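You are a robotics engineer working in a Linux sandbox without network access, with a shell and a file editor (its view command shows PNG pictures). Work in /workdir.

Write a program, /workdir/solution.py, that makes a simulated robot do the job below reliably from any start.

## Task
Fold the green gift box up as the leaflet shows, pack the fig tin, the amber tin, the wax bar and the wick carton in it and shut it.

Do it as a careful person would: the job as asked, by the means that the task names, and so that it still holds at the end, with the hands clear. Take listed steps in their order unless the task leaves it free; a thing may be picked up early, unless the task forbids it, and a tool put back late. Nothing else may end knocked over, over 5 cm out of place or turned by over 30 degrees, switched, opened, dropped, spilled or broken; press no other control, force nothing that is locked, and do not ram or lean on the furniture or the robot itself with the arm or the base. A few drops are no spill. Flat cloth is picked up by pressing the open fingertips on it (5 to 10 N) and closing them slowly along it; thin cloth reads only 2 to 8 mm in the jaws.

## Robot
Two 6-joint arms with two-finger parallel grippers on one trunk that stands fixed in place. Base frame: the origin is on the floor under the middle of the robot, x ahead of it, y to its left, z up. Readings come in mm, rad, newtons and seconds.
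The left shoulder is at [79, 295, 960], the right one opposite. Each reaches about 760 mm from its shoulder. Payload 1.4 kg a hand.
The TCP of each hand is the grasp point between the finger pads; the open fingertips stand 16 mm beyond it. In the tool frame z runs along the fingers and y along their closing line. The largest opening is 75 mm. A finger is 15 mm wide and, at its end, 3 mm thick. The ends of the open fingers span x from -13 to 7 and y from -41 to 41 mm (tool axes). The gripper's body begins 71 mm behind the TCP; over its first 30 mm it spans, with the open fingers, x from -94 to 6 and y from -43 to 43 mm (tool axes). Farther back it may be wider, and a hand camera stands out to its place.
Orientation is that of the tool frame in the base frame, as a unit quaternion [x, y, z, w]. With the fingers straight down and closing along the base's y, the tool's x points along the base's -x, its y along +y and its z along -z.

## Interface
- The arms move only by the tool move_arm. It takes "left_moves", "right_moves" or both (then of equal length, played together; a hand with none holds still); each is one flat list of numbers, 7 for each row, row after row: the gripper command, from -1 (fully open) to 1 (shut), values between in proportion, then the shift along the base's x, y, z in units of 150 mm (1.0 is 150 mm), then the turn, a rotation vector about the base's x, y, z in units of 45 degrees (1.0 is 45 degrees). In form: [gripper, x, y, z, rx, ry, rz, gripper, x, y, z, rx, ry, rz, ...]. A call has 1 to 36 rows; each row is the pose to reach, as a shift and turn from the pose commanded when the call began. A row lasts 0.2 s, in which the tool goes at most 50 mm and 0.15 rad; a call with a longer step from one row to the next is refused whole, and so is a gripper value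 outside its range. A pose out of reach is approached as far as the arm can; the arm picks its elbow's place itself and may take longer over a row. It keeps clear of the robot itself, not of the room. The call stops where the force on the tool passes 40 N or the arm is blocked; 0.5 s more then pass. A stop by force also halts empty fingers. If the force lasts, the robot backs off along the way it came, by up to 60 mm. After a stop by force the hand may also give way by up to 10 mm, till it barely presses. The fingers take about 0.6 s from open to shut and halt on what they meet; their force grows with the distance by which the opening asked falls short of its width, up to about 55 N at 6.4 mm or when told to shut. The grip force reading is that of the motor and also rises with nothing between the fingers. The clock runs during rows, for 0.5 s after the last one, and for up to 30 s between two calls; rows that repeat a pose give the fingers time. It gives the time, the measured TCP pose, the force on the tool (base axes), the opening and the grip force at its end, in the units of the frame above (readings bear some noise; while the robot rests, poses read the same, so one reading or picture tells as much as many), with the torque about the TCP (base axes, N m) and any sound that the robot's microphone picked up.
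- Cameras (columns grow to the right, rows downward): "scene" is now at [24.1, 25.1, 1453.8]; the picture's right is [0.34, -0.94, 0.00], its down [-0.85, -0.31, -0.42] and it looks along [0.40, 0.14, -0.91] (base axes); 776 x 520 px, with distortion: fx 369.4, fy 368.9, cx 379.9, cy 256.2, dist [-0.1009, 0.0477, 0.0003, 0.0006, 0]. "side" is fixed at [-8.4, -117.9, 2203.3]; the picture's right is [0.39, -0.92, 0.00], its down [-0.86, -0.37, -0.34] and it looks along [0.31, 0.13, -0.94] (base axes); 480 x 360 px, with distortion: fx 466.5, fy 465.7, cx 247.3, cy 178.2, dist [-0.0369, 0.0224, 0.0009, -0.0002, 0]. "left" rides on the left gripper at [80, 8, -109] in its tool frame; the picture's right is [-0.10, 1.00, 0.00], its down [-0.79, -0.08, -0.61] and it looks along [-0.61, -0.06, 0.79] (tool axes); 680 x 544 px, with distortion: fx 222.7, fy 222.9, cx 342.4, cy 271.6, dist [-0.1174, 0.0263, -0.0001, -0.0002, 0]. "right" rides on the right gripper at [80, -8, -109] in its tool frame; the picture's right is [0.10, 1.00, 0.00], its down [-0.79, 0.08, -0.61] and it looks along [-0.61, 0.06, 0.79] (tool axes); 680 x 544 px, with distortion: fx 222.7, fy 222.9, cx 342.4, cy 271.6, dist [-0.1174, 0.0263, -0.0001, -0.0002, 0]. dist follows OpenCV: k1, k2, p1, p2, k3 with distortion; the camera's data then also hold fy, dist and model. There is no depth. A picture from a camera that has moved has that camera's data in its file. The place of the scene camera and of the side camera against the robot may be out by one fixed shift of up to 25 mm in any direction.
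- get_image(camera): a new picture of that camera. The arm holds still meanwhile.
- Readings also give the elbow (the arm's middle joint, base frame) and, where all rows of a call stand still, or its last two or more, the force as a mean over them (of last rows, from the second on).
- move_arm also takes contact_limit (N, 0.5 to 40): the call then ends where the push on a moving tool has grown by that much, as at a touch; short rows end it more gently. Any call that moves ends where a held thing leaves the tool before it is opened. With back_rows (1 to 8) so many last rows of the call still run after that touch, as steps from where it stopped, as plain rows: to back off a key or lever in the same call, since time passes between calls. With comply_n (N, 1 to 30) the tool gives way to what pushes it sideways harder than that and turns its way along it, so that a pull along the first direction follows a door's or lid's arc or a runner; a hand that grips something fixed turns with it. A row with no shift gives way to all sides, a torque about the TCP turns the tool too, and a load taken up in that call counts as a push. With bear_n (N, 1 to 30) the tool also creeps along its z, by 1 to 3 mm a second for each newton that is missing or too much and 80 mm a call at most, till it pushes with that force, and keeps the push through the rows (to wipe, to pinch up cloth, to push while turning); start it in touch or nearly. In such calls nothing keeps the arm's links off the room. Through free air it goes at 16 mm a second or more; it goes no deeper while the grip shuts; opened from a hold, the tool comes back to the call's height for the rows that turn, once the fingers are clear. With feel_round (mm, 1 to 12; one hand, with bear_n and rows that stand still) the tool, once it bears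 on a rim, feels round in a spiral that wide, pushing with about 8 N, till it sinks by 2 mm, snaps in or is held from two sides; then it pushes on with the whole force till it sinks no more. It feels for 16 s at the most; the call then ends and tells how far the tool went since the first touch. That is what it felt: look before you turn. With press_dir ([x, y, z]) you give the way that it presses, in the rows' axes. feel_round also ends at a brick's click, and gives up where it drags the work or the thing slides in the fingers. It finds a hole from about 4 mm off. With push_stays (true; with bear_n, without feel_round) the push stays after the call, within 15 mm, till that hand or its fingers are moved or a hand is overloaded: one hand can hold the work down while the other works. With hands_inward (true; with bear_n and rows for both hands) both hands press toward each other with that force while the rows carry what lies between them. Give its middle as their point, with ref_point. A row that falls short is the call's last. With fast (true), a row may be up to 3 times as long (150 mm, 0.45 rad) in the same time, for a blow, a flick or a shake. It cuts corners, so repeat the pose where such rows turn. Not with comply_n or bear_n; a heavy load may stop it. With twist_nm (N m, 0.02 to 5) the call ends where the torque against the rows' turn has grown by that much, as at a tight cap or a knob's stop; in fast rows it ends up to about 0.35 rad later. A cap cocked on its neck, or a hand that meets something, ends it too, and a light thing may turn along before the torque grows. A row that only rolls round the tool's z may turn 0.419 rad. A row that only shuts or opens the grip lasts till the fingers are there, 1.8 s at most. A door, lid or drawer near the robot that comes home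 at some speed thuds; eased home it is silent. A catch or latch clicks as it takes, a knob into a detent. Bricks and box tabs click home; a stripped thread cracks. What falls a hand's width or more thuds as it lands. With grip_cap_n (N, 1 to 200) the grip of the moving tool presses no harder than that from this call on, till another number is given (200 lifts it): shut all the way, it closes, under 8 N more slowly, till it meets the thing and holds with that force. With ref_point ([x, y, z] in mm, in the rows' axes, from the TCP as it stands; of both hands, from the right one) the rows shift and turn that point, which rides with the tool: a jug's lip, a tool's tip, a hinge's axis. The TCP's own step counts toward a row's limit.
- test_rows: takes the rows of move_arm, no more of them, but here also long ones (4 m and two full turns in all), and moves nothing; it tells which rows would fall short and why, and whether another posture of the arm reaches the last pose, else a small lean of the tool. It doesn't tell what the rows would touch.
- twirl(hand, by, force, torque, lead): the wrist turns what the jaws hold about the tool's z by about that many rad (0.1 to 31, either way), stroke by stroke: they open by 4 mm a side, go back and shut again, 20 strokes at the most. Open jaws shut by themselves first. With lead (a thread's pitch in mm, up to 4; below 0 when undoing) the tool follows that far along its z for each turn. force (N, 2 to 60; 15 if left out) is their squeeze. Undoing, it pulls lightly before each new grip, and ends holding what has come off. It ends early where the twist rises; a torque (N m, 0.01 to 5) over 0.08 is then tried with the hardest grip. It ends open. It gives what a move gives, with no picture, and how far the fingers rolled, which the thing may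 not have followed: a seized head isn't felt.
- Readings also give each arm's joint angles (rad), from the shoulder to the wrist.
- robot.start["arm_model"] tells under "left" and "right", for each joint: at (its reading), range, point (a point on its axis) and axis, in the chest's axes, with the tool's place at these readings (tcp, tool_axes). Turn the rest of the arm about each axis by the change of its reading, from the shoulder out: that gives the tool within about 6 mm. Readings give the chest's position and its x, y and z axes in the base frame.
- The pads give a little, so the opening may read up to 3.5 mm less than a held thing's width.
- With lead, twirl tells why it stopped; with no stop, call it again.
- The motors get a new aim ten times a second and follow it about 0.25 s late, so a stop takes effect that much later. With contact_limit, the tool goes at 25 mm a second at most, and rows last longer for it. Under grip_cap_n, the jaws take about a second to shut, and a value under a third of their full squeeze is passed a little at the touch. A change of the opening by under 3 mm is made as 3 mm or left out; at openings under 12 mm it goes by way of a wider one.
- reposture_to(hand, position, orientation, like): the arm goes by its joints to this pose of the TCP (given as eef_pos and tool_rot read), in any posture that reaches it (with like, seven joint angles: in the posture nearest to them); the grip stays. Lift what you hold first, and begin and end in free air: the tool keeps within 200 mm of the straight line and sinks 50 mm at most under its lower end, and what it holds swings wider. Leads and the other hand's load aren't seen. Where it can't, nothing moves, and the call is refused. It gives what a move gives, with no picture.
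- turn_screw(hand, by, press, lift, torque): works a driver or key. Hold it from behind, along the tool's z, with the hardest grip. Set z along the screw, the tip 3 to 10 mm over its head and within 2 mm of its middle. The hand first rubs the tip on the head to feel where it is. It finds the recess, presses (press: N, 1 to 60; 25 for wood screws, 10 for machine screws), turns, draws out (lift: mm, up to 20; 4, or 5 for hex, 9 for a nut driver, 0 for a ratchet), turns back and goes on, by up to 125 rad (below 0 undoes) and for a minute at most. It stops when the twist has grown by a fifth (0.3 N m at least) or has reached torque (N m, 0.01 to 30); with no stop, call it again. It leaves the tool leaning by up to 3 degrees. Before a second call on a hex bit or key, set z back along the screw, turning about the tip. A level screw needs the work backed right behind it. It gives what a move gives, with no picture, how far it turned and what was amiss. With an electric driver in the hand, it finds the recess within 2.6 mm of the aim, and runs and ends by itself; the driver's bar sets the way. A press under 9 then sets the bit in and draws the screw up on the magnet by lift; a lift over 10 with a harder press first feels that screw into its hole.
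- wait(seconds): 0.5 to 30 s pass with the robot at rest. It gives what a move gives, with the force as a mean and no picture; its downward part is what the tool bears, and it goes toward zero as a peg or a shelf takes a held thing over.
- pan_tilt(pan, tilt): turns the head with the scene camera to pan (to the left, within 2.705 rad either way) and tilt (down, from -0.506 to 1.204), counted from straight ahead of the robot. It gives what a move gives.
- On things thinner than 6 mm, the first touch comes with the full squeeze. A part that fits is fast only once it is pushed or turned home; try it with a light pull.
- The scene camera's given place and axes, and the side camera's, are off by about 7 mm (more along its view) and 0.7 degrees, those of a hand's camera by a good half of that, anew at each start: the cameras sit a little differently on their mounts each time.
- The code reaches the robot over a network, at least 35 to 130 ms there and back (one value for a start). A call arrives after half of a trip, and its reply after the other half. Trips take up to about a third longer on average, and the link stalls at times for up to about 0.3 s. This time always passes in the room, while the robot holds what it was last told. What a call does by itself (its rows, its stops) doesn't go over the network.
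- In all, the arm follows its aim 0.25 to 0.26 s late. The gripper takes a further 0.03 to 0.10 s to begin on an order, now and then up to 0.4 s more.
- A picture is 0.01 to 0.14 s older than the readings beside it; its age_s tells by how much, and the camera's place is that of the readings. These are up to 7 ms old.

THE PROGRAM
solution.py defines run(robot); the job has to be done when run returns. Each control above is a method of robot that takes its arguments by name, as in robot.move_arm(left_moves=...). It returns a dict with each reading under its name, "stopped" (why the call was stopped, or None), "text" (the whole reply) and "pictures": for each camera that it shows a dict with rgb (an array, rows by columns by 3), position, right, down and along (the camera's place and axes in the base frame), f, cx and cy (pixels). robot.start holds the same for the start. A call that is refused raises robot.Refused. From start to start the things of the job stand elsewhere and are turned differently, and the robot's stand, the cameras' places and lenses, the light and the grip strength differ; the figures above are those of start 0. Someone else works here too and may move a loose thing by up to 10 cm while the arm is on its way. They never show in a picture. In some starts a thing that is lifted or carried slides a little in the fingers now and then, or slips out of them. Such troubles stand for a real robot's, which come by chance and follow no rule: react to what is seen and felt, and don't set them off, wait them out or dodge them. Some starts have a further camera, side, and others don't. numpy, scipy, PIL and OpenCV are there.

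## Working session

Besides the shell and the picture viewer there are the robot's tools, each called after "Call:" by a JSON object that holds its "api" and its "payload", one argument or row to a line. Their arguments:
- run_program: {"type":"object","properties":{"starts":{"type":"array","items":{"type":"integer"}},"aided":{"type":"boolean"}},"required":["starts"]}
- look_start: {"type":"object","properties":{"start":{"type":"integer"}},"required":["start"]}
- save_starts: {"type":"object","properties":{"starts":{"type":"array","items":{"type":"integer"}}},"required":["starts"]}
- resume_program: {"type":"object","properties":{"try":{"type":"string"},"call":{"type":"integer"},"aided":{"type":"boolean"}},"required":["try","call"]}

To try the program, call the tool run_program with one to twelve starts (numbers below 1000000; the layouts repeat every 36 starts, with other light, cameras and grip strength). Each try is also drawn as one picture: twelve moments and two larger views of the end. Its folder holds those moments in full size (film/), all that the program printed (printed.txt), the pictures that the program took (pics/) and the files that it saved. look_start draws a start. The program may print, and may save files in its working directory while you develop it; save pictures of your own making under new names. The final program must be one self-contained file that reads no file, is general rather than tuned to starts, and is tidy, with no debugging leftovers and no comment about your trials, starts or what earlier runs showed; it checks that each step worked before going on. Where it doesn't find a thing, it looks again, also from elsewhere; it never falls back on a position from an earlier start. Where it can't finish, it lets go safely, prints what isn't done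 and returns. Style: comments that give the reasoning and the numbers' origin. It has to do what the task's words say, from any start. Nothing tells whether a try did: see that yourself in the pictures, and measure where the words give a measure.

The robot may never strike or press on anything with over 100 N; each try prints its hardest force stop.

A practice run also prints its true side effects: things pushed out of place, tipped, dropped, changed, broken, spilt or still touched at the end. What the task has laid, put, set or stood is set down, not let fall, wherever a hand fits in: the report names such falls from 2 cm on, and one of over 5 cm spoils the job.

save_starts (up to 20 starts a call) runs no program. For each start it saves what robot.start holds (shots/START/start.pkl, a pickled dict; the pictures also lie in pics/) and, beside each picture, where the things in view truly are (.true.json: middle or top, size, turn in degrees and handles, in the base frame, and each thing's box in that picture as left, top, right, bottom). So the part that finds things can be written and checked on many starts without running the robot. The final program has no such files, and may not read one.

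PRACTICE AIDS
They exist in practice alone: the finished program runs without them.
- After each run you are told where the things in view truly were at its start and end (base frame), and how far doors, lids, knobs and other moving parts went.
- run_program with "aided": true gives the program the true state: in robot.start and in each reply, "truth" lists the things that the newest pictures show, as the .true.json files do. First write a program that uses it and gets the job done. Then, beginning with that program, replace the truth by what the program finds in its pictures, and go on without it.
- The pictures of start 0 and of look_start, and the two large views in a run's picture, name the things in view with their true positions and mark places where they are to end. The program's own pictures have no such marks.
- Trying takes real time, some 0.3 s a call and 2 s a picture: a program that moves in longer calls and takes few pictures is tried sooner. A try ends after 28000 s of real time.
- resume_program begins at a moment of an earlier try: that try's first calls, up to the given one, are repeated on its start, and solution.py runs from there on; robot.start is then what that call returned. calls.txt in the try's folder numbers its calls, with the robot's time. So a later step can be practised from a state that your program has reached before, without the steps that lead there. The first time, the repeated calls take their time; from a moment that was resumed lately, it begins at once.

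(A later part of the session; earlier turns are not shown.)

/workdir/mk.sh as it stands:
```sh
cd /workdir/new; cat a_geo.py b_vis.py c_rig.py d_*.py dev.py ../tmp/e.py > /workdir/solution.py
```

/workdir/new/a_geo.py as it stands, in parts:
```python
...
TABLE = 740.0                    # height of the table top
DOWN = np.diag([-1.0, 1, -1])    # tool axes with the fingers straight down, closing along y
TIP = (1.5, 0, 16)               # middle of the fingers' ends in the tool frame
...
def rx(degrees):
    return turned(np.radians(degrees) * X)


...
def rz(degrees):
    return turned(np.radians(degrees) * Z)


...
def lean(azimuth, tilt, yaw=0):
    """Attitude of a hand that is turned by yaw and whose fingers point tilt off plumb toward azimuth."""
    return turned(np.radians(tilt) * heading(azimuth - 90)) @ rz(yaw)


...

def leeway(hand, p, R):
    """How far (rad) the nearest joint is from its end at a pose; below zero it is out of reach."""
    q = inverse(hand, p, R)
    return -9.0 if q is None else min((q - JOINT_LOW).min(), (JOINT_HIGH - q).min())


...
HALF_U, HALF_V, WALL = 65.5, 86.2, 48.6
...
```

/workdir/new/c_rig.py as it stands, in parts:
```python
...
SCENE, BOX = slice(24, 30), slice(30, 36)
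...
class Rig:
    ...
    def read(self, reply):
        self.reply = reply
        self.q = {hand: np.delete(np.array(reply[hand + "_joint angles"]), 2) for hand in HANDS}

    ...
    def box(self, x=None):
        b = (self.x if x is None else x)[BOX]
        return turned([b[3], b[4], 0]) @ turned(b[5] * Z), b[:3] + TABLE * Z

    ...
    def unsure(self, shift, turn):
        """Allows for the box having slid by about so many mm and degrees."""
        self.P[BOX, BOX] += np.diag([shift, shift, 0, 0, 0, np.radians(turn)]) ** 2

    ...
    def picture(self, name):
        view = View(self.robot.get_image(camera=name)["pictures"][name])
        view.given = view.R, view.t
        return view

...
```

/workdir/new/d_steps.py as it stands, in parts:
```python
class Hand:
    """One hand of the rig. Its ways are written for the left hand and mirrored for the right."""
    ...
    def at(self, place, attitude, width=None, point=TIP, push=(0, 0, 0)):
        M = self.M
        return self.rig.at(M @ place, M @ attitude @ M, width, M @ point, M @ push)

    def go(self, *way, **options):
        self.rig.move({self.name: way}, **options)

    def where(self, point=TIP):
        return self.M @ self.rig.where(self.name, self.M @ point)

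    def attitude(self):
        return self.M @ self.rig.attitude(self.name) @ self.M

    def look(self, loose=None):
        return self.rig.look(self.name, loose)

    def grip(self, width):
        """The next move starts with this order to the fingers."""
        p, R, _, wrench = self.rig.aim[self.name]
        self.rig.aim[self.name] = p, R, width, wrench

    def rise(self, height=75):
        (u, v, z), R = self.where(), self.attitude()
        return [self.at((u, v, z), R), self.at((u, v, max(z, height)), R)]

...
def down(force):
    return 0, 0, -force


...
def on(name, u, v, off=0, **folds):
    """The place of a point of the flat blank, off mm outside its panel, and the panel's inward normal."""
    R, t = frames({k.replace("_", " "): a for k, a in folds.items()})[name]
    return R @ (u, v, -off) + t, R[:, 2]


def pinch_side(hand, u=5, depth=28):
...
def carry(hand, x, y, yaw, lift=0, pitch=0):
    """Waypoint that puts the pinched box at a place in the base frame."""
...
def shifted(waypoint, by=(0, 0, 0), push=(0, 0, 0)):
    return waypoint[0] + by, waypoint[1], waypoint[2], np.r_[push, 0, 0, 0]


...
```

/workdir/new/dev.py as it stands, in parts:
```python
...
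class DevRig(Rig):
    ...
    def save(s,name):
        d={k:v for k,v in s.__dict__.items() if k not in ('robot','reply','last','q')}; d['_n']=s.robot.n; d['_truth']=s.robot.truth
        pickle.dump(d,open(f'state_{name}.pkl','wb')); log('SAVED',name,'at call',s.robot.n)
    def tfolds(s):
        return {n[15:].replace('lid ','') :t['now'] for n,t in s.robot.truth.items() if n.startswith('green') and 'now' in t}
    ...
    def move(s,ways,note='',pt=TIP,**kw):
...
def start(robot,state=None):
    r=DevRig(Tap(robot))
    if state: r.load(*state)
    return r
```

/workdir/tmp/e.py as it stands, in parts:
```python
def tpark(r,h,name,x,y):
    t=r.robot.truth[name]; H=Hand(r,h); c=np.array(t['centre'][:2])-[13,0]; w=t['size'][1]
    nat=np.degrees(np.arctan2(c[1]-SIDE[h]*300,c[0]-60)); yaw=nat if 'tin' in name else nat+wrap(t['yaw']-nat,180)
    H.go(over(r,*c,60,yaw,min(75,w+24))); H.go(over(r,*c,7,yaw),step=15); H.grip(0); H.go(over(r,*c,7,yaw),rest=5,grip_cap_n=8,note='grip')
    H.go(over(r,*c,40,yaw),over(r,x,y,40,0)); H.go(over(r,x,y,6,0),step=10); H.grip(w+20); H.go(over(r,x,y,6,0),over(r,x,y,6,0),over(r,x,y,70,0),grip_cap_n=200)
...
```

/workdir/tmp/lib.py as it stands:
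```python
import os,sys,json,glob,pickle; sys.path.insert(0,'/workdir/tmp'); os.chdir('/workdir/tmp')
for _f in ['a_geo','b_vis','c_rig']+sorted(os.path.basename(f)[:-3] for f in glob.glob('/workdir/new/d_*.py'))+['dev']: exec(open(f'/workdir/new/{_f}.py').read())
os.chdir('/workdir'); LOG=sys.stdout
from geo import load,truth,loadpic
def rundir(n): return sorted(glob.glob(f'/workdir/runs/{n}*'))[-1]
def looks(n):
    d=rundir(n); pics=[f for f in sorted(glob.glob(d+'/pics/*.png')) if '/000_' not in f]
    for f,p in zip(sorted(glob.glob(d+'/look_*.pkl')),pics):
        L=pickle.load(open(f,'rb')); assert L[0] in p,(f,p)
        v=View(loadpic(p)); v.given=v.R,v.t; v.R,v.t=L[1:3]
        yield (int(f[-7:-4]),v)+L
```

Call:
{"api": "resume_program", "payload": {
  "try": "026_start13",
  "call": 79,
  "aided": true
}}

```text
start 13: the program crashed; ended at 216 s after 10 calls; force stops 0; side effects: none; picture: runs/028_start13/film.png
truly, at the start (base frame, mm): green gift box middle [398.0, -27.0, 741.0], turned -88.0 degrees; fig tin middle [269.0, -210.0, 749.0], turned -6.0 degrees; green gift box inside top [400.0, -27.0, 742.0], turned -88.0 degrees; amber tin middle [400.0, -235.0, 749.0], turned 120.0 degrees; wax bar middle [327.0, 194.0, 749.0], turned -88.0 degrees; wick carton middle [246.0, 240.0, 749.0], turned -96.0 degrees; green gift box right side middle [403.0, -138.0, 741.0], turned to -0.0 degrees (shut 90.0, open 0.0); green gift box right front ear middle [311.0, -141.0, 741.0], turned to -0.0 degrees (shut 90.0, open 0.0); green gift box left side middle [394.0, 83.0, 741.0], turned to -0.0 degrees (shut 90.0, open 0.0); green gift box left front ear middle [302.0, 80.0, 741.0], turned to -0.0 degrees (shut 90.0, open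 0.0); green gift box right back ear middle [492.0, -134.0, 741.0], turned to 0.0 degrees (shut 90.0, open 0.0); green gift box front wall middle [308.0, -31.0, 741.0], turned to -0.0 degrees (shut 90.0, open 0.0); green gift box left back ear middle [483.0, 87.0, 741.0], turned to 0.0 degrees (shut 90.0, open 0.0); green gift box wall top middle [281.0, -32.0, 741.0], turned to -0.0 degrees (shut 90.0, open 0.0); green gift box inner wall middle [254.0, -33.0, 741.0], turned to -0.0 degrees (shut 90.0, open 0.0); green gift box back wall middle [488.0, -24.0, 741.0], turned to -0.0 degrees (shut 90.0, open 0.0)
truly, at the end (base frame, mm): green gift box middle [388.0, -11.0, 741.0], turned -96.0 degrees; fig tin middle [269.0, -210.0, 749.0], turned -6.0 degrees; green gift box inside top [389.0, -12.0, 743.0], turned -96.0 degrees; amber tin middle [400.0, -235.0, 749.0], turned 120.0 degrees; wax bar middle [327.0, 215.0, 749.0], turned -76.0 degrees; wick carton middle [298.0, 450.0, 749.0], turned 0.0 degrees; green gift box right side middle [378.0, -103.0, 765.0], turned to 77.3 degrees (shut 90.0, open 0.0); green gift box right back ear middle [456.0, -88.0, 770.0], turned to 59.9 degrees (shut 90.0, open 0.0); green gift box left side middle [397.0, 79.0, 765.0], turned to 78.1 degrees (shut 90.0, open 0.0); green gift box right front ear middle [320.0, -68.0, 771.0], turned to 92.8 degrees (shut 90.0, open 0.0); green gift box left front ear middle [328.0, 58.0, 771.0], turned to 82.5 degrees (shut 90.0, open 0.0); green gift box right lid wing middle [555.0, -129.0, 741.0], turned to 0.0 degrees (shut 90.0, open 0.0); green gift box back wall middle [477.0, -21.0, 741.0], turned to 0.0 degrees (shut 90.0, open 0.0); green gift box left back ear middle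 [458.0, 47.0, 770.0], turned to 87.2 degrees (shut 90.0, open 0.0); green gift box front wall middle [298.0, -2.0, 741.0], turned to 0.2 degrees (shut 90.0, open 0.0); green gift box wall top middle [271.0, 0.0, 741.0], turned to -0.0 degrees (shut 90.0, open 0.0)
truly, parts that move: green gift box right side turns from 90 (shut) to 0 (open) degrees: -0 at the start, -0 to 77.3 on the way, 77.3 at the end; green gift box right front ear turns from 90 (shut) to 0 (open) degrees: -0 at the start, -0 to 92.8 on the way, 92.8 at the end; green gift box left side turns from 90 (shut) to 0 (open) degrees: -0 at the start, -0 to 78.1 on the way, 78.1 at the end; green gift box left front ear turns from 90 (shut) to 0 (open) degrees: -0 at the start, -0 to 82.5 on the way, 82.5 at the end; green gift box right back ear turns from 90 (shut) to 0 (open) degrees: 0 at the start, 0 to 59.9 on the way, 59.9 at the end; green gift box front wall turns from 90 (shut) to 0 (open) degrees: -0 at the start, -0 to 0.2 on the way, 0.2 at the end; green gift box left back ear turns from 90 (shut) to 0 (open) degrees: 0 at the start, 0 to 87.2 on the way, 87.2 at the end; green gift box wall top turns from 90 (shut) to 0 (open) degrees: -0 at the start, -0 to -0 on the way, -0 at the end
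Traceback (most recent call last):
  File "solution.py", line 827, in run
    tpark(r,'left','wick carton',280,450); tpark(r,'left','wax bar',300,370); tpark(r,'right','fig tin',230,-300); tpark(r,'right','amber tin',300,-310)
                                           ~~~~~^^^^^^^^^^^^^^^^^^^^^^^^^^^^
  File "solution.py", line 823, in tpark
    H.go(over(r,*c,40,yaw),over(r,x,y,40,0)); H.go(over(r,x,y,6,0),step=10); H.grip(w+20); H.go(over(r,x,y,6,0),over(r,x,y,6,0),over(r,x,y,70,0),grip_cap_n=200)
    ~~~~^^^^^^^^^^^^^^^^^^^^^^^^^^^^^^^^^^^^
  File "solution.py", line 635, in go
    self.rig.move({self.name: way}, **options)
    ~~~~~~~~~~~~~^^^^^^^^^^^^^^^^^^^^^^^^^^^^^
  File "solution.py", line 808, in move
    try: Rig.move(s,ways,**kw)
         ~~~~~~~~^^^^^^^^^^^^^
  File "solution.py", line 612, in move
    raise Blocked(self.reply["stopped"] or f"the {short[0]} arm falls short")
<run_path>.Blocked: stopped in row 7 (left hand): the held thing left the tool; the commanded pose is now the measured one
```

```bash
cd /workdir; ./L 0 260
```

```text
82 grip l [-167 244 7] is [-169 246 4] F [0 -1 1] w29.4 g8  lbe=87 lfe=82 ls=78 rbe=60 rfe=93 rs=77 BOX[388 -11 741 -6 0]
88 grip l [-82 206 7] is [-84 206 5] F [-0 1 2] w35.7 g8  
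89  l [-112 380 40] is [-93 265 39] F [2 -1 -2] w19.6 g0 ['stopped in row 7 (left hand): the held thing left the tool; the commanded pose is now the measured one'] 
```

```bash
cd /workdir; python - <<'EOF'
s=open('tmp/e.py').read()
s=s.replace("def tpark(r,h,name,x,y):","""def tpark(r,h,*a):
    for k in range(3):
        try: return tpark1(r,h,*a)
        except Blocked: Hand(r,h).grip(60); Hand(r,h).go(*Hand(r,h).rise(),grip_cap_n=200); r.picture(h)
def tpark1(r,h,name,x,y):""").replace('grip_cap_n=8','grip_cap_n=12')
open('tmp/e.py','w').write(s)
EOF
sh mk.sh
```

```text
(no output)
```

Call:
{"api": "resume_program", "payload": {
  "try": "026_start13",
  "call": 79,
  "aided": true
}}

```text
start 13: the program crashed; ended at 264 s after 39 calls; force stops 0; side effects: gift right side is still touched; picture: runs/029_start13/film.png
truly, at the start (base frame, mm): green gift box middle [398.0, -27.0, 741.0], turned -88.0 degrees; fig tin middle [269.0, -210.0, 749.0], turned -6.0 degrees; green gift box inside top [400.0, -27.0, 742.0], turned -88.0 degrees; amber tin middle [400.0, -235.0, 749.0], turned 120.0 degrees; wax bar middle [327.0, 194.0, 749.0], turned -88.0 degrees; wick carton middle [246.0, 240.0, 749.0], turned -96.0 degrees; green gift box right side middle [403.0, -138.0, 741.0], turned to -0.0 degrees (shut 90.0, open 0.0); green gift box right front ear middle [311.0, -141.0, 741.0], turned to -0.0 degrees (shut 90.0, open 0.0); green gift box left side middle [394.0, 83.0, 741.0], turned to -0.0 degrees (shut 90.0, open 0.0); green gift box left front ear middle [302.0, 80.0, 741.0], turned to -0.0 degrees (shut 90.0, open 0.0); green gift box right back ear middle [492.0, -134.0, 741.0], turned to 0.0 degrees (shut 90.0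, open 0.0); green gift box front wall middle [308.0, -31.0, 741.0], turned to -0.0 degrees (shut 90.0, open 0.0); green gift box left back ear middle [483.0, 87.0, 741.0], turned to 0.0 degrees (shut 90.0, open 0.0); green gift box wall top middle [281.0, -32.0, 741.0], turned to -0.0 degrees (shut 90.0, open 0.0); green gift box inner wall middle [254.0, -33.0, 741.0], turned to -0.0 degrees (shut 90.0, open 0.0); green gift box back wall middle [488.0, -24.0, 741.0], turned to -0.0 degrees (shut 90.0, open 0.0)
truly, at the end (base frame, mm): green gift box middle [402.0, 17.0, 741.0], turned -135.0 degrees; fig tin middle [269.0, -210.0, 749.0], turned -6.0 degrees; green gift box inside top [403.0, 16.0, 743.0], turned -135.0 degrees; amber tin middle [313.0, -308.0, 749.0], turned 109.0 degrees; wax bar middle [316.0, 370.0, 749.0], turned 0.0 degrees; wick carton middle [299.0, 450.0, 749.0], turned 0.0 degrees; green gift box right side middle [337.0, -48.0, 765.0], turned to 76.9 degrees (shut 90.0, open 0.0); green gift box right back ear middle [407.0, -86.0, 770.0], turned to 59.7 degrees (shut 90.0, open 0.0); green gift box right front ear middle [314.0, 15.0, 771.0], turned to 92.8 degrees (shut 90.0, open 0.0); green gift box inner wall middle [300.0, 118.0, 742.0], turned to -0.0 degrees (shut 90.0, open 0.0); green gift box wall top middle [319.0, 99.0, 742.0], turned to -0.0 degrees (shut 90.0, open 0.0); green gift box front wall middle [338.0, 80.0, 741.0], turned to 0.6 degrees (shut 90.0, open 0.0); green gift box left front ear middle [399.0, 108.0, 771.0], turned to 82.4 degrees (shut 90.0, open 0.0); green gift box back wall middle [465.0, -47.0, 741.0], turned to -0.1 degrees (shut 90.0, open 0.0); green gift box left back ear middle [493.0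, 18.0, 770.0], turned to 87.2 degrees (shut 90.0, open 0.0); green gift box right lid wing middle [457.0, -181.0, 741.0], turned to 0.1 degrees (shut 90.0, open 0.0)
truly, parts that move: green gift box right side turns from 90 (shut) to 0 (open) degrees: -0 at the start, -0 to 77.3 on the way, 76.9 at the end; green gift box right front ear turns from 90 (shut) to 0 (open) degrees: -0 at the start, -0 to 92.8 on the way, 92.8 at the end; green gift box left side turns from 90 (shut) to 0 (open) degrees: -0 at the start, -0 to 78.1 on the way, 78 at the end; green gift box left front ear turns from 90 (shut) to 0 (open) degrees: -0 at the start, -0 to 82.5 on the way, 82.4 at the end; green gift box right back ear turns from 90 (shut) to 0 (open) degrees: 0 at the start, 0 to 59.9 on the way, 59.7 at the end; green gift box front wall turns from 90 (shut) to 0 (open) degrees: -0 at the start, -0 to 0.6 on the way, 0.6 at the end; green gift box left back ear turns from 90 (shut) to 0 (open) degrees: 0 at the start, 0 to 87.2 on the way, 87.2 at the end; green gift box wall top turns from 90 (shut) to 0 (open) degrees: -0 at the start, -0 to -0 on the way, -0 at the end
Traceback (most recent call last):
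  File "solution.py", line 839, in run
    L.go(L.at((-150,120,100),T(20),0),L.at((-185,20,40),T(48)),L.at((-185,20,10),T(48)))
    ~~~~^^^^^^^^^^^^^^^^^^^^^^^^^^^^^^^^^^^^^^^^^^^^^^^^^^^^^^^^^^^^^^^^^^^^^^^^^^^^^^^^
  File "solution.py", line 635, in go
    self.rig.move({self.name: way}, **options)
    ~~~~~~~~~~~~~^^^^^^^^^^^^^^^^^^^^^^^^^^^^^
  File "solution.py", line 808, in move
    try: Rig.move(s,ways,**kw)
         ~~~~~~~~^^^^^^^^^^^^^
  File "solution.py", line 612, in move
    raise Blocked(self.reply["stopped"] or f"the {short[0]} arm falls short")
<run_path>.Blocked: the left arm falls short
```

```bash
cd /workdir; ./L 0 260
```

```text
82 grip l [-167 244 7] is [-167 247 5] F [-0 -1 2] w29.3 g13  lbe=87 lfe=82 ls=78 rbe=60 rfe=93 rs=77 BOX[388 -11 741 -6 0]
88 grip l [-82 206 7] is [-84 205 5] F [-1 0 2] w35.5 g16  
93  r [-102 -202 7] is [-104 -200 37] F [0 -2 1] w73.3 g0 ["right SHORT: row 2 (row 2: the arm would meet the robot's body; short by 4.0 mm and 0.0 rad)"] 
97  r [-102 -202 7] is [-106 -205 36] F [-0 1 3] w73.3 g0 ["right SHORT: row 2 (row 2: the arm would meet the robot's body; short by 6.0 mm and 0.0 rad)"] 
101  r [-102 -202 7] is [-107 -205 36] F [-2 -1 2] w73.3 g0 ["right SHORT: row 2 (row 2: the arm would meet the robot's body; short by 9.0 mm and 0.0 rad)"] 
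106 grip r [30 -214 7] is [27 -216 4] F [-1 0 2] w48.3 g14  
SAVED parked at call 111
112  r [5 -103 77] is [1 -105 75] F [-4 -3 1] w39.9 g0  
113  r [5 -91 20] is [1 -91 18] F [0 -1 2] w39.9 g0  
114  r [5 -91 20] is [2 -88 19] F [1 -0 2] w1.5 g58  BOX[386 -17 741 -5 0]
   look 115 right  160/319 moved [3.3 -1.9 -0.1] box [375 -17] -5.1 off [-11.3 0.0 -1.7] -0.1 
116 carried r [-41 -38 20] is [-43 -37 20] F [2 0 1] w1.5 g58  BOX[402 17 741 -45 0]
   look 117 right  149/319 moved [-1.1 2.6 -1.1] box [388 17] -44.5 off [-14.0 -0.0 -1.4] 0.5 
SAVED pinched at call 117
LIMIT left -0.48
118  l [-185 20 10] is [-175 46 54] F [1 1 3] w0.0 g43 ['left SHORT: row 26 (row 26: joint 3 at its end (1 is at the shoulder); short by 8.0 mm and 0.017 rad)'] 
```

```bash
cd /workdir; cat tmp/guard.py | head -30; python - <<'EOF'
s=open('new/a_geo.py').read()
s=s.replace('''def leeway(hand, p, R):''','''# Corners of the gripper's racks and body, of its camera and of the wrist, in the tool frame.
HULL = np.array([(x, y, z) for xs, half, zs in (((-80, 6), 50, (-55, -71)), ((-94, 6), 43, (-71, -101)),
                                                ((65, 95), 22, (-95, -125)), ((-74, -14), 30, (-166, -200)))
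                 for x in xs for y in (-half, half) for z in zs], float)


def room(p, R):
    """How far (mm) the hand stays off the table and off the plate that the arms stand on, of which
    the robot keeps clear by itself: that is all below z = 865 and behind x = 165."""
    x, _, z = (p + HULL @ R.T).T
    return min(np.maximum(x - 165, z - 865).min(), z.min() - TABLE)


def leeway(hand, p, R):''')
open('new/a_geo.py','w').write(s)
EOF
cat > tmp/an.py <<'EOF'
exec(open("/workdir/tmp/lib.py").read())
def ev(ways,c,yaw):
    B=rz(yaw); m=9; rm=999
    for h,p,R in ways:
        R=B@R@DOWN; p=np.array([*c,740])+B@p-R@TIP; m=min(m,leeway(h,p,R)); rm=min(rm,room(p,R))
    return m,rm
def table(ways,yaws,xs=range(360,501,20),ys=(60,20,-20,-60,-100)):
    for yaw in yaws:
        print('yaw',yaw)
        for y in ys: print('%5d'%y,*['%5.2f/%-3d'%ev(ways,(x,y),yaw) for x in xs])
if __name__=='__main__':
  T=lambda t:lean(0,t,-90)
  for t0,v in ((40,0),):
    ways=[('left',(-180,v,10),T(t0)),('left',(-150,v,8),T(t0)),('left',(-85,v,70),T(42)),('left',(-62,v,18),T(0)),('left',(-62,v,90),T(0)),('right',(5,-90,20),rx(13)),('right',(5,-100,80),rx(13))]
    table(ways,(-15,-30,-45,-60))
EOF
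python tmp/an.py
```

```text
exec(open('/workdir/tmp/lib.py').read())
from scipy.optimize import least_squares
from scipy.spatial import ConvexHull, cKDTree
o=pickle.load(open('/workdir/runs/015_start13/probe.pkl','rb'))
D=[]
for x in o:
    if x['row'] is None or x['row']<3: continue
    p,R=x['ps'][x['row']-1]; p=p-np.array([0,x['short'],0])
    D.append((x['L'],x['gl'],(p,R),x['gr']))
def surf(P,st=4):
    P=np.array(P,float); H=ConvexHull(P); out=[]
    for a,b,c in P[H.simplices]:
        n=int(max(np.linalg.norm(a-b),np.linalg.norm(a-c),np.linalg.norm(b-c))/st)+1
        for i in range(n+1):
            for j in range(n+1-i): out.append(a+(b-a)*i/n+(c-a)*j/n)
    out=np.array(out); return out[np.unique(np.round(out/(st*.7)),axis=0,return_index=True)[1]]
def box(x,y,z): return surf([(a,b,c) for a in x for b in y for c in z])
def cyl(cx,r,z): return surf([(cx+r*np.cos(a),r*np.sin(a),c) for a in np.arange(0,6.28,.4) for c in z])
FIN=surf([(6,0,16),(6,3,16),(-3,0,16),(-3,3,16),(6,9,-13),(6,17,-33),(6,0,-55),(6,28,-55),(-33,0,-25),(-55,0,-35),(-55,15,-35),(-80,0,-55),(-80,28,-55)])
FIX=dict(body=box((-94,6),(-43,43),(-101,-71)),rack=box((-80,-8),(-50,50),(-71,-55)),motor=cyl(-44,30,(-101,-200)),cam=box((70,95),(-15,15),(-125,-98)))
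def cloud(pose,g):
    w=(1-g)/2*37.5; F=FIN+[0,w,0]; parts=dict(FIX,f=np.vstack([F,F*[1,-1,1]]))
    return np.vstack(list(parts.values())),np.concatenate([[k]*len(v) for k,v in parts.items()])
if __name__=='__main__':
    import collections; c=collections.defaultdict(list)
    for L,gl,Rr,gr in D:
        A,na=cloud(L,gl); B,nb=cloud(Rr,gr)
        d,j=cKDTree(A@L[1].T+L[0]).query(B@Rr[1].T+Rr[0]); i=d.argmin()
        c[tuple(sorted((str(na[j[i]]),str(nb[i]))))].append((d[i],*A[j[i]],*B[i]))
    for k,v in c.items(): v=np.array(v); print(k,len(v),np.percentile(v[:,0],[0,10,50,90,100]))
yaw -15
   60  0.35/-81  0.33/-70  0.32/-53  0.33/-48  0.34/-28  0.36/-8   0.39/5    0.43/6  
   20  0.51/-81  0.50/-70  0.49/-53  0.49/-48  0.50/-28  0.45/-8   0.40/5    0.34/6  
  -20  0.55/-81  0.52/-70  0.49/-53  0.45/-48  0.40/-28  0.35/-8   0.28/5    0.19/6  
  -60  0.45/-81  0.42/-70  0.37/-53  0.32/-48  0.26/-28  0.17/-8  -9.00/5   -9.00/6  
 -100  0.32/-81  0.27/-70  0.20/-53  0.09/-48 -9.00/-28 -9.00/-8  -9.00/5   -9.00/6  
yaw -30
   60 -0.03/-80 -0.03/-65 -0.01/-53  0.02/-42  0.06/-22  0.11/-2   0.16/5    0.22/20 
   20  0.13/-80  0.13/-65  0.15/-53  0.17/-42  0.20/-22  0.24/-2   0.28/5    0.33/20 
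  -20  0.30/-80  0.30/-65  0.31/-53  0.32/-42  0.35/-22  0.38/-2   0.36/5    0.29/20 
  -60  0.47/-80  0.46/-65  0.44/-53  0.40/-42  0.35/-22  0.29/-2   0.21/5    0.06/20 
 -100  0.40/-80  0.36/-65  0.31/-53  0.25/-42  0.17/-22 -9.00/-2  -9.00/5   -9.00/20 
yaw -45
   60 -0.60/-62 -0.20/-53 -0.14/-36 -0.07/-16  0.00/3    0.08/15   0.13/30   0.11/30 
   20 -0.13/-62 -0.09/-53 -0.04/-36  0.02/-16  0.08/3    0.15/15   0.22/30   0.25/30 
  -20  0.02/-62  0.04/-53  0.08/-36  0.13/-16  0.18/3    0.24/15   0.30/30   0.35/30 
  -60  0.17/-62  0.19/-53  0.22/-36  0.26/-16  0.31/3    0.36/15   0.29/30   0.21/30 
 -100  0.33/-62  0.35/-53  0.37/-36  0.33/-16  0.27/3    0.19/15   0.04/30  -9.00/30 
yaw -60
   60 -0.38/-31 -0.39/-11 -0.40/8   -0.40/28  -0.41/30  -0.41/30  -0.41/30  -0.41/30 
   20 -0.10/-31 -0.10/-11 -0.14/8   -0.17/28  -0.19/30  -0.22/30  -0.23/30  -0.25/30 
  -20 -0.03/-31  0.03/-11  0.06/8    0.02/28  -0.02/30  -0.05/30  -0.08/30  -0.10/30 
  -60  0.07/-31  0.12/-11  0.19/8    0.16/28   0.12/30   0.08/30   0.05/30   0.02/30 
 -100  0.19/-31  0.24/-11  0.29/8    0.27/28   0.23/30   0.19/30   0.15/30  -9.00/30 
```

```bash
cd /workdir; python - <<'EOF'
s=open('tmp/an.py').read()
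s=s[:s.index("  for t0,v")]+'''  for t0,v in ((35,0),):
    ways=[('left',(-100,100,5),rx(-45)),('left',(-100,72,5),rx(-45)),('left',(-70,72,38),rx(-45)),('left',(-140,v,55),T(t0)),('left',(-85,v,70),T(42)),('left',(-35,v,50),T(42)),('left',(-62,v,18),T(0)),('left',(-62,v,90),T(0)),('right',(5,-90,20),rx(13)),('right',(5,-100,80),rx(13))]
    table(ways,(0,-15,-30,-45))
'''
open('tmp/an.py','w').write(s)
EOF
python tmp/an.py
```

```text
yaw 0
   60  0.54/-27  0.62/-15  0.59/1    0.56/12   0.51/19   0.43/19   0.30/19  -9.00/19 
   20  0.54/-27  0.55/-15  0.52/1    0.48/12   0.44/19   0.38/19   0.32/19   0.24/19 
  -20  0.49/-27  0.46/-15  0.42/1    0.37/12   0.32/19   0.25/19   0.14/19  -9.00/19 
  -60  0.38/-27  0.34/-15  0.28/1    0.21/12   0.10/19  -9.00/19  -9.00/19  -9.00/19 
 -100  0.20/-27  0.11/-15 -9.00/1   -9.00/12  -9.00/19  -9.00/19  -9.00/19  -9.00/19 
yaw -15
   60  0.43/-40  0.44/-27  0.45/-9   0.48/1    0.51/16   0.53/19   0.48/19   0.43/19 
   20  0.60/-40  0.60/-27  0.57/-9   0.53/1    0.50/16   0.45/19   0.40/19   0.34/19 
  -20  0.55/-40  0.52/-27  0.49/-9   0.45/1    0.40/16   0.35/19   0.28/19   0.19/19 
  -60  0.45/-40  0.42/-27  0.37/-9   0.32/1    0.26/16   0.17/19  -9.00/19  -9.00/19 
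 -100  0.32/-40  0.27/-27  0.20/-9   0.09/1   -9.00/16  -9.00/19  -9.00/19  -9.00/19 
yaw -30
   60  0.16/-37  0.18/-25  0.21/-7   0.25/1    0.23/17   0.12/19  -0.05/19  -9.00/19 
   20  0.31/-37  0.33/-25  0.35/-7   0.39/1    0.29/17   0.17/19  -0.01/19  -9.00/19 
  -20  0.46/-37  0.48/-25  0.50/-7   0.44/1    0.34/17   0.21/19  -0.04/19  -9.00/19 
  -60  0.51/-37  0.48/-25  0.44/-7   0.40/1    0.35/17   0.23/19  -9.00/19  -9.00/19 
 -100  0.40/-37  0.36/-25  0.31/-7   0.25/1    0.17/17  -9.00/19  -9.00/19  -9.00/19 
yaw -45
   60  0.01/-25  0.06/-11 -0.00/1   -0.17/16  -9.00/19  -9.00/19  -9.00/19  -9.00/19 
   20  0.12/-25  0.13/-11  0.01/1   -0.19/16  -9.00/19  -9.00/19  -9.00/19  -9.00/19 
  -20  0.25/-25  0.15/-11  0.01/1   -9.00/16  -9.00/19  -9.00/19  -9.00/19  -9.00/19 
  -60  0.26/-25  0.14/-11 -0.05/1   -9.00/16  -9.00/19  -9.00/19  -9.00/19  -9.00/19 
 -100  0.25/-25  0.09/-11 -9.00/1   -9.00/16  -9.00/19  -9.00/19  -9.00/19  -9.00/19 
```

```bash
cd /workdir; tail -2 runs/029_start13/calls.txt; cp tmp/e.py tmp/e_park.py; cat > tmp/e.py <<'EOF'
def run(robot):
    r=start(robot,('029','parked')); r.cheat=True; L,R=Hand(r,'left'),Hand(r,'right'); r.quiet=False
    pinch_side(R); R.look()
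    B,o=r.box(); up=carry(R,*o[:2],np.degrees(r.x[35]),30); there=carry(R,435,10,-15,30); dn=carry(R,435,10,-15,0)
    R.go(up,there,dn,note='carried'); r.x[BOX][[0,1,5]]=435,10,np.radians(-15); r.unsure(4,2)
    R.look(); r.save('pinched')
    base=r.aim['right']; p0=R.where(); R0=R.attitude(); piv=HALF_V*Y
    S=rx(-45)
    L.go(L.at((-98,130,60),S,0),L.at((-98,110,5),S)); L.look()
    R.go(R.at(piv+rx(-12)@(p0-piv)+12*Z,rx(-12)@R0),note='lift')
    L.go(L.at((-98,72,5),S),step=10); r.picture('left')
    def edge(a):
        p,n=on('front wall',-100,72,5,front_wall=a); return L.at(p,S,0,TIP,4*n)
    r.move({'right':[shifted(base),shifted(base,push=down(10))],'left':[edge(20),edge(35)]},step=10)
    L.go(*[edge(a) for a in (50,65,80,92)],step=10,rest=3); r.picture('left')
    L.go(L.at((-100,72,15),S),L.at((-110,110,15),S),step=15)
    T=lambda t:lean(0,t,-90); A=lambda w:(1.5,w/2,16); V=25
    L.go(L.at((-150,130,90),T(30)),L.at((-155,V,62),T(35))); r.picture('left'); r.save('wall')
    def arc(a,phi,t,w=0,off=2.5):
        p,n=on('inner wall',-150,V,off,front_wall=a,wall_top=phi/2,inner_wall=phi/2)
        if w is None: w=(p[0]+HALF_U+1)/np.cos(np.radians(t))
        return L.at(p,T(t),w,A(w),2.5*n)
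    L.go(*[arc(a,0,40,w) for a,w in ((50,0),(60,10),(70,25),(80,40),(90,55))],step=15,pt=A(55)); r.picture('left')
    L.go(*[arc(90,p,42,55) for p in (15,30,45)],step=10,pt=A(55))
    L.go(*[arc(90,p,42,w) for p,w in ((60,55),(75,52),(90,None))],step=10,pt=A(50)); r.picture('left'); r.picture('scene')
    L.go(*[arc(90,p,t,None) for p,t in ((105,40),(120,36),(135,30))],step=10,pt=A(34))
    L.go(*[arc(90,p,t,None) for p,t in ((150,18),(165,5))],step=10,pt=A(15))
    L.grip(0); L.go(L.at((-62.5,V,18),T(0),0),rest=4,grip_cap_n=25); r.picture('left')
    L.grip(40); L.go(L.at((-62.5,V,18),T(0)),rest=3,grip_cap_n=200); L.go(*L.rise(90)); r.picture('left'); r.save('front'); r.picture('scene')
EOF
sh mk.sh
```

```text
117 258.0 s get_image
118 264.0 s move_arm
```

Call:
{"api": "resume_program", "payload": {
  "try": "029_start13",
  "call": 111,
  "aided": true
}}

```text
start 13: the program ran to its end; ended at 287 s after 31 calls; force stops 0; side effects: gift right side is still touched; picture: runs/030_start13/film.png
truly, at the start (base frame, mm): green gift box middle [398.0, -27.0, 741.0], turned -88.0 degrees; fig tin middle [269.0, -210.0, 749.0], turned -6.0 degrees; green gift box inside top [400.0, -27.0, 742.0], turned -88.0 degrees; amber tin middle [400.0, -235.0, 749.0], turned 120.0 degrees; wax bar middle [327.0, 194.0, 749.0], turned -88.0 degrees; wick carton middle [246.0, 240.0, 749.0], turned -96.0 degrees; green gift box right side middle [403.0, -138.0, 741.0], turned to -0.0 degrees (shut 90.0, open 0.0); green gift box right front ear middle [311.0, -141.0, 741.0], turned to -0.0 degrees (shut 90.0, open 0.0); green gift box left side middle [394.0, 83.0, 741.0], turned to -0.0 degrees (shut 90.0, open 0.0); green gift box left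 front ear middle [302.0, 80.0, 741.0], turned to -0.0 degrees (shut 90.0, open 0.0); green gift box right back ear middle [492.0, -134.0, 741.0], turned to 0.0 degrees (shut 90.0, open 0.0); green gift box front wall middle [308.0, -31.0, 741.0], turned to -0.0 degrees (shut 90.0, open 0.0); green gift box left back ear middle [483.0, 87.0, 741.0], turned to 0.0 degrees (shut 90.0, open 0.0); green gift box wall top middle [281.0, -32.0, 741.0], turned to -0.0 degrees (shut 90.0, open 0.0); green gift box inner wall middle [254.0, -33.0, 741.0], turned to -0.0 degrees (shut 90.0, open 0.0); green gift box back wall middle [488.0, -24.0, 741.0], turned to -0.0 degrees (shut 90.0, open 0.0)
truly, at the end (base frame, mm): green gift box middle [449.0, 4.0, 741.0], turned -106.0 degrees; fig tin middle [269.0, -210.0, 749.0], turned -6.0 degrees; green gift box inside top [450.0, 3.0, 742.0], turned -106.0 degrees; amber tin middle [313.0, -308.0, 749.0], turned 109.0 degrees; wax bar middle [316.0, 370.0, 749.0], turned 0.0 degrees; wick carton middle [299.0, 450.0, 749.0], turned 0.0 degrees; green gift box right side middle [423.0, -84.0, 765.0], turned to 77.2 degrees (shut 90.0, open 0.0); green gift box right front ear middle [372.0, -40.0, 771.0], turned to 92.8 degrees (shut 90.0, open 0.0); green gift box right back ear middle [503.0, -84.0, 770.0], turned to 59.7 degrees (shut 90.0, open 0.0); green gift box left front ear middle [401.0, 83.0, 771.0], turned to 80.5 degrees (shut 90.0, open 0.0); green gift box front wall middle [362.0, 28.0, 741.0], turned to -0.0 degrees (shut 90.0, open 0.0); green gift box wall top middle [336.0, 36.0, 741.0], turned to 0.0 degrees (shut 90.0, open 0.0); green gift box inner wall middle [310.0, 43.0, 741.0], turned to 0.0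 degrees (shut 90.0, open 0.0); green gift box left side middle [474.0, 92.0, 765.0], turned to 77.4 degrees (shut 90.0, open 0.0); green gift box back wall middle [535.0, -21.0, 741.0], turned to 0.0 degrees (shut 90.0, open 0.0); green gift box left back ear middle [528.0, 49.0, 771.0], turned to 87.2 degrees (shut 90.0, open 0.0)
truly, parts that move: green gift box right side turns from 90 (shut) to 0 (open) degrees: -0 at the start, -0 to 81 on the way, 77.2 at the end; green gift box right front ear turns from 90 (shut) to 0 (open) degrees: -0 at the start, -0 to 92.8 on the way, 92.8 at the end; green gift box left side turns from 90 (shut) to 0 (open) degrees: -0 at the start, -0 to 90.9 on the way, 77.4 at the end; green gift box left front ear turns from 90 (shut) to 0 (open) degrees: -0 at the start, -0 to 82.5 on the way, 80.5 at the end; green gift box right back ear turns from 90 (shut) to 0 (open) degrees: 0 at the start, 0 to 59.9 on the way, 59.7 at the end; green gift box front wall turns from 90 (shut) to 0 (open) degrees: -0 at the start, -0 to 0.3 on the way, -0 at the end; green gift box left back ear turns from 90 (shut) to 0 (open) degrees: 0 at the start, 0 to 87.2 on the way, 87.2 at the end; green gift box wall top turns from 90 (shut) to 0 (open) degrees: -0 at the start, -0 to -0 on the way, 0 at the end
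```

```bash
cd /workdir; ./L 0 260
```

```text
112  r [5 -103 77] is [1 -105 75] F [-3 -2 0] w39.9 g0  
113  r [5 -91 20] is [1 -91 18] F [0 0 2] w39.9 g0  
114  r [5 -91 20] is [2 -88 19] F [1 -1 2] w1.5 g59  BOX[386 -17 741 -5 0]
   look 115 right  151/319 moved [3.3 -1.9 -0.1] box [375 -17] -5.1 off [-11.2 0.1 -1.7] -0.1 
116 carried r [50 -61 20] is [44 -63 19] F [1 -1 3] w1.5 g58  BOX[443 4 741 -15 0]
   look 117 right  159/319 moved [2.2 5.9 -0.6] box [431 5] -14.6 off [-12.4 0.7 -1.8] 0.4 
SAVED pinched at call 117
118  l [-98 110 5] is [-99 111 4] F [2 1 1] w0.0 g44  
   look 119 left  158/369 moved [4.5 1.0 -0.0] box [429 5] -14.4 off [-13.6 1.2 -1.5] 0.6 
120 lift r [5 -94 29] is [2 -97 24] F [3 2 -2] w1.5 g58  rs=64 BOX[437 3 745 -15 2]
121  l [-98 72 5] is [-99 77 4] F [4 3 0] w0.0 g45  BOX[436 0 744 -14 2]
123  r [11 -87 19] is [8 -92 17] F [-1 -4 12] w1.5 g58  ls=85 rs=78 BOX[445 2 742 -15 1]
123  l [-97 72 16] is [-89 73 22] F [-1 -0 -2] w0.0 g44  
124  l [-69 72 35] is [-73 77 36] F [-9 -0 1] w0.0 g44  ls=91 rs=81 BOX[451 3 747 -17 4]
126  l [-110 110 15] is [-114 109 13] F [-0 -0 -0] w0.0 g44  ls=78 rs=77 BOX[449 3 741 -16 0]
127  l [-155 25 62] is [-157 27 61] F [-2 3 0] w0.0 g45  
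SAVED wall at call 128
129  l [-68 25 85] is [-61 24 91] F [-3 1 2] w54.5 g0  
131  l [-44 25 78] is [-43 27 75] F [-3 1 1] w54.5 g0  
132  l [-30 25 57] is [-37 29 46] F [-2 1 2] w47.5 g0  
135  l [-37 25 32] is [-50 31 20] F [-4 2 2] w33.4 g0  
136  l [-51 25 22] is [-64 28 16] F [-3 2 0] w16.5 g0  lfe=80
137  l [-62 25 18] is [-64 26 17] F [-5 2 1] w0.0 g45  
139  l [-62 25 18] is [-63 25 17] F [-2 0 0] w40.1 g0  
140  l [-63 25 90] is [-62 25 88] F [2 -1 -0] w40.1 g0  
SAVED front at call 141
```

```bash
cd /workdir; python - <<'EOF'
s=open('tmp/e.py').read()
a=s.index("    pinch_side(R)"); b=s.index("    base=r.aim")
s=s[:a]+s[b:]
s=s.replace("('029','parked')","('030','pinched')").replace("rx(-12)@(p0-piv)+12*Z,rx(-12)@R0","rx(-10)@(p0-piv)+32*Z,rx(-10)@R0")
s=s.replace("L.go(*[edge(a) for a in (50,65,80,92)],step=10,rest=3); r.picture('left')","L.go(*[edge(a) for a in (50,65,80,92)],step=10,rest=3); r.picture('left'); assert r.tfolds()['front wall']>70")
open('tmp/e.py','w').write(s)
EOF
sh mk.sh
```

```text
(no output)
```

Call:
{"api": "resume_program", "payload": {
  "try": "030_start13",
  "call": 117,
  "aided": true
}}

```text
start 13: the program crashed; ended at 266 s after 8 calls; force stops 0; side effects: gift right side is still touched; gift left side is still touched; picture: runs/031_start13/film.png
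truly, at the start (base frame, mm): green gift box middle [398.0, -27.0, 741.0], turned -88.0 degrees; fig tin middle [269.0, -210.0, 749.0], turned -6.0 degrees; green gift box inside top [400.0, -27.0, 742.0], turned -88.0 degrees; amber tin middle [400.0, -235.0, 749.0], turned 120.0 degrees; wax bar middle [327.0, 194.0, 749.0], turned -88.0 degrees; wick carton middle [246.0, 240.0, 749.0], turned -96.0 degrees; green gift box right side middle [403.0, -138.0, 741.0], turned to -0.0 degrees (shut 90.0, open 0.0); green gift box right front ear middle [311.0, -141.0, 741.0], turned to -0.0 degrees (shut 90.0, open 0.0); green gift box left side middle [394.0, 83.0, 741.0], turned to -0.0 degrees (shut 90.0, open 0.0); green gift box left front ear middle [302.0, 80.0, 741.0], turned to -0.0 degrees (shut 90.0, open 0.0); green gift box right back ear middle [492.0, -134.0, 741.0], turned to 0.0 degrees (shut 90.0, open 0.0); green gift box front wall middle [308.0, -31.0, 741.0], turned to -0.0 degrees (shut 90.0, open 0.0); green gift box left back ear middle [483.0, 87.0, 741.0], turned to 0.0 degrees (shut 90.0, open 0.0); green gift box wall top middle [281.0, -32.0, 741.0], turned to -0.0 degrees (shut 90.0, open 0.0); green gift box inner wall middle [254.0, -33.0, 741.0], turned to -0.0 degrees (shut 90.0, open 0.0); green gift box back wall middle [488.0, -24.0, 741.0], turned to -0.0 degrees (shut 90.0, open 0.0)
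truly, at the end (base frame, mm): green gift box middle [445.0, -3.0, 743.0], turned -106.0 degrees; fig tin middle [269.0, -210.0, 749.0], turned -6.0 degrees; green gift box inside top [446.0, -3.0, 745.0], turned -106.0 degrees; amber tin middle [313.0, -308.0, 749.0], turned 109.0 degrees; wax bar middle [316.0, 370.0, 749.0], turned 0.0 degrees; wick carton middle [299.0, 450.0, 749.0], turned 0.0 degrees; green gift box right side middle [419.0, -90.0, 765.0], turned to 80.0 degrees (shut 90.0, open 0.0); green gift box left front ear middle [397.0, 71.0, 770.0], turned to 82.3 degrees (shut 90.0, open 0.0); green gift box right back ear middle [499.0, -90.0, 769.0], turned to 59.7 degrees (shut 90.0, open 0.0); green gift box right front ear middle [368.0, -45.0, 771.0], turned to 92.8 degrees (shut 90.0, open 0.0); green gift box left side middle [469.0, 80.0, 770.0], turned to 88.5 degrees (shut 90.0, open 0.0); green gift box front wall middle [358.0, 23.0, 744.0], turned to 0.1 degrees (shut 90.0, open 0.0); green gift box wall top middle [332.0, 30.0, 744.0], turned to -0.0 degrees (shut 90.0, open 0.0); green gift box inner wall middle [307.0, 38.0, 744.0], turned to -0.0 degrees (shut 90.0, open 0.0); green gift box back wall middle [531.0, -28.0, 743.0], turned to 0.2 degrees (shut 90.0, open 0.0); green gift box left back ear middle [523.0, 36.0, 769.0], turned to 87.2 degrees (shut 90.0, open 0.0)
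truly, parts that move: green gift box right side turns from 90 (shut) to 0 (open) degrees: -0 at the start, -0 to 85.8 on the way, 80 at the end; green gift box right front ear turns from 90 (shut) to 0 (open) degrees: -0 at the start, -0 to 92.8 on the way, 92.8 at the end; green gift box left side turns from 90 (shut) to 0 (open) degrees: -0 at the start, -0 to 88.5 on the way, 88.5 at the end; green gift box left front ear turns from 90 (shut) to 0 (open) degrees: -0 at the start, -0 to 82.5 on the way, 82.3 at the end; green gift box right back ear turns from 90 (shut) to 0 (open) degrees: 0 at the start, 0 to 59.9 on the way, 59.7 at the end; green gift box front wall turns from 90 (shut) to 0 (open) degrees: -0 at the start, -0 to 0.3 on the way, 0.1 at the end; green gift box left back ear turns from 90 (shut) to 0 (open) degrees: 0 at the start, 0 to 87.2 on the way, 87.2 at the end; green gift box wall top turns from 90 (shut) to 0 (open) degrees: -0 at the start, -0 to -0 on the way, -0 at the end
Traceback (most recent call last):
  File "solution.py", line 842, in run
    L.go(*[edge(a) for a in (50,65,80,92)],step=10,rest=3); r.picture('left'); assert r.tfolds()['front wall']>70
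                                                                                      ^^^^^^^^^^^^^^^^^^^^^^^^^^^
AssertionError
```

```bash
cd /workdir; ./L 0 260
```

```text
118  l [-98 110 5] is [-99 112 5] F [-1 0 1] w0.0 g45  
   look 119 left  159/370 moved [5.0 0.9 0.1] box [429 5] -14.4 off [-13.6 1.3 -1.5] 0.6 
120 lift r [5 -93 50] is [2 -96 45] F [3 2 -1] w1.5 g58  rs=61 BOX[437 3 757 -15 7]
121  l [-98 72 5] is [-100 78 1] F [2 3 -2] w0.0 g44  BOX[437 0 757 -14 7]
123  r [12 -87 19] is [6 -98 17] F [-1 -3 14] w1.5 g58  bw=2 rs=86 BOX[441 -5 752 -14 7]
123  l [-97 72 16] is [-90 76 19] F [-1 1 -3] w0.0 g44  
124  l [-69 72 35] is [-67 79 36] F [-7 -0 1] w0.0 g45  bw=0 ls=88 rs=80 BOX[445 -3 743 -16 1]
```

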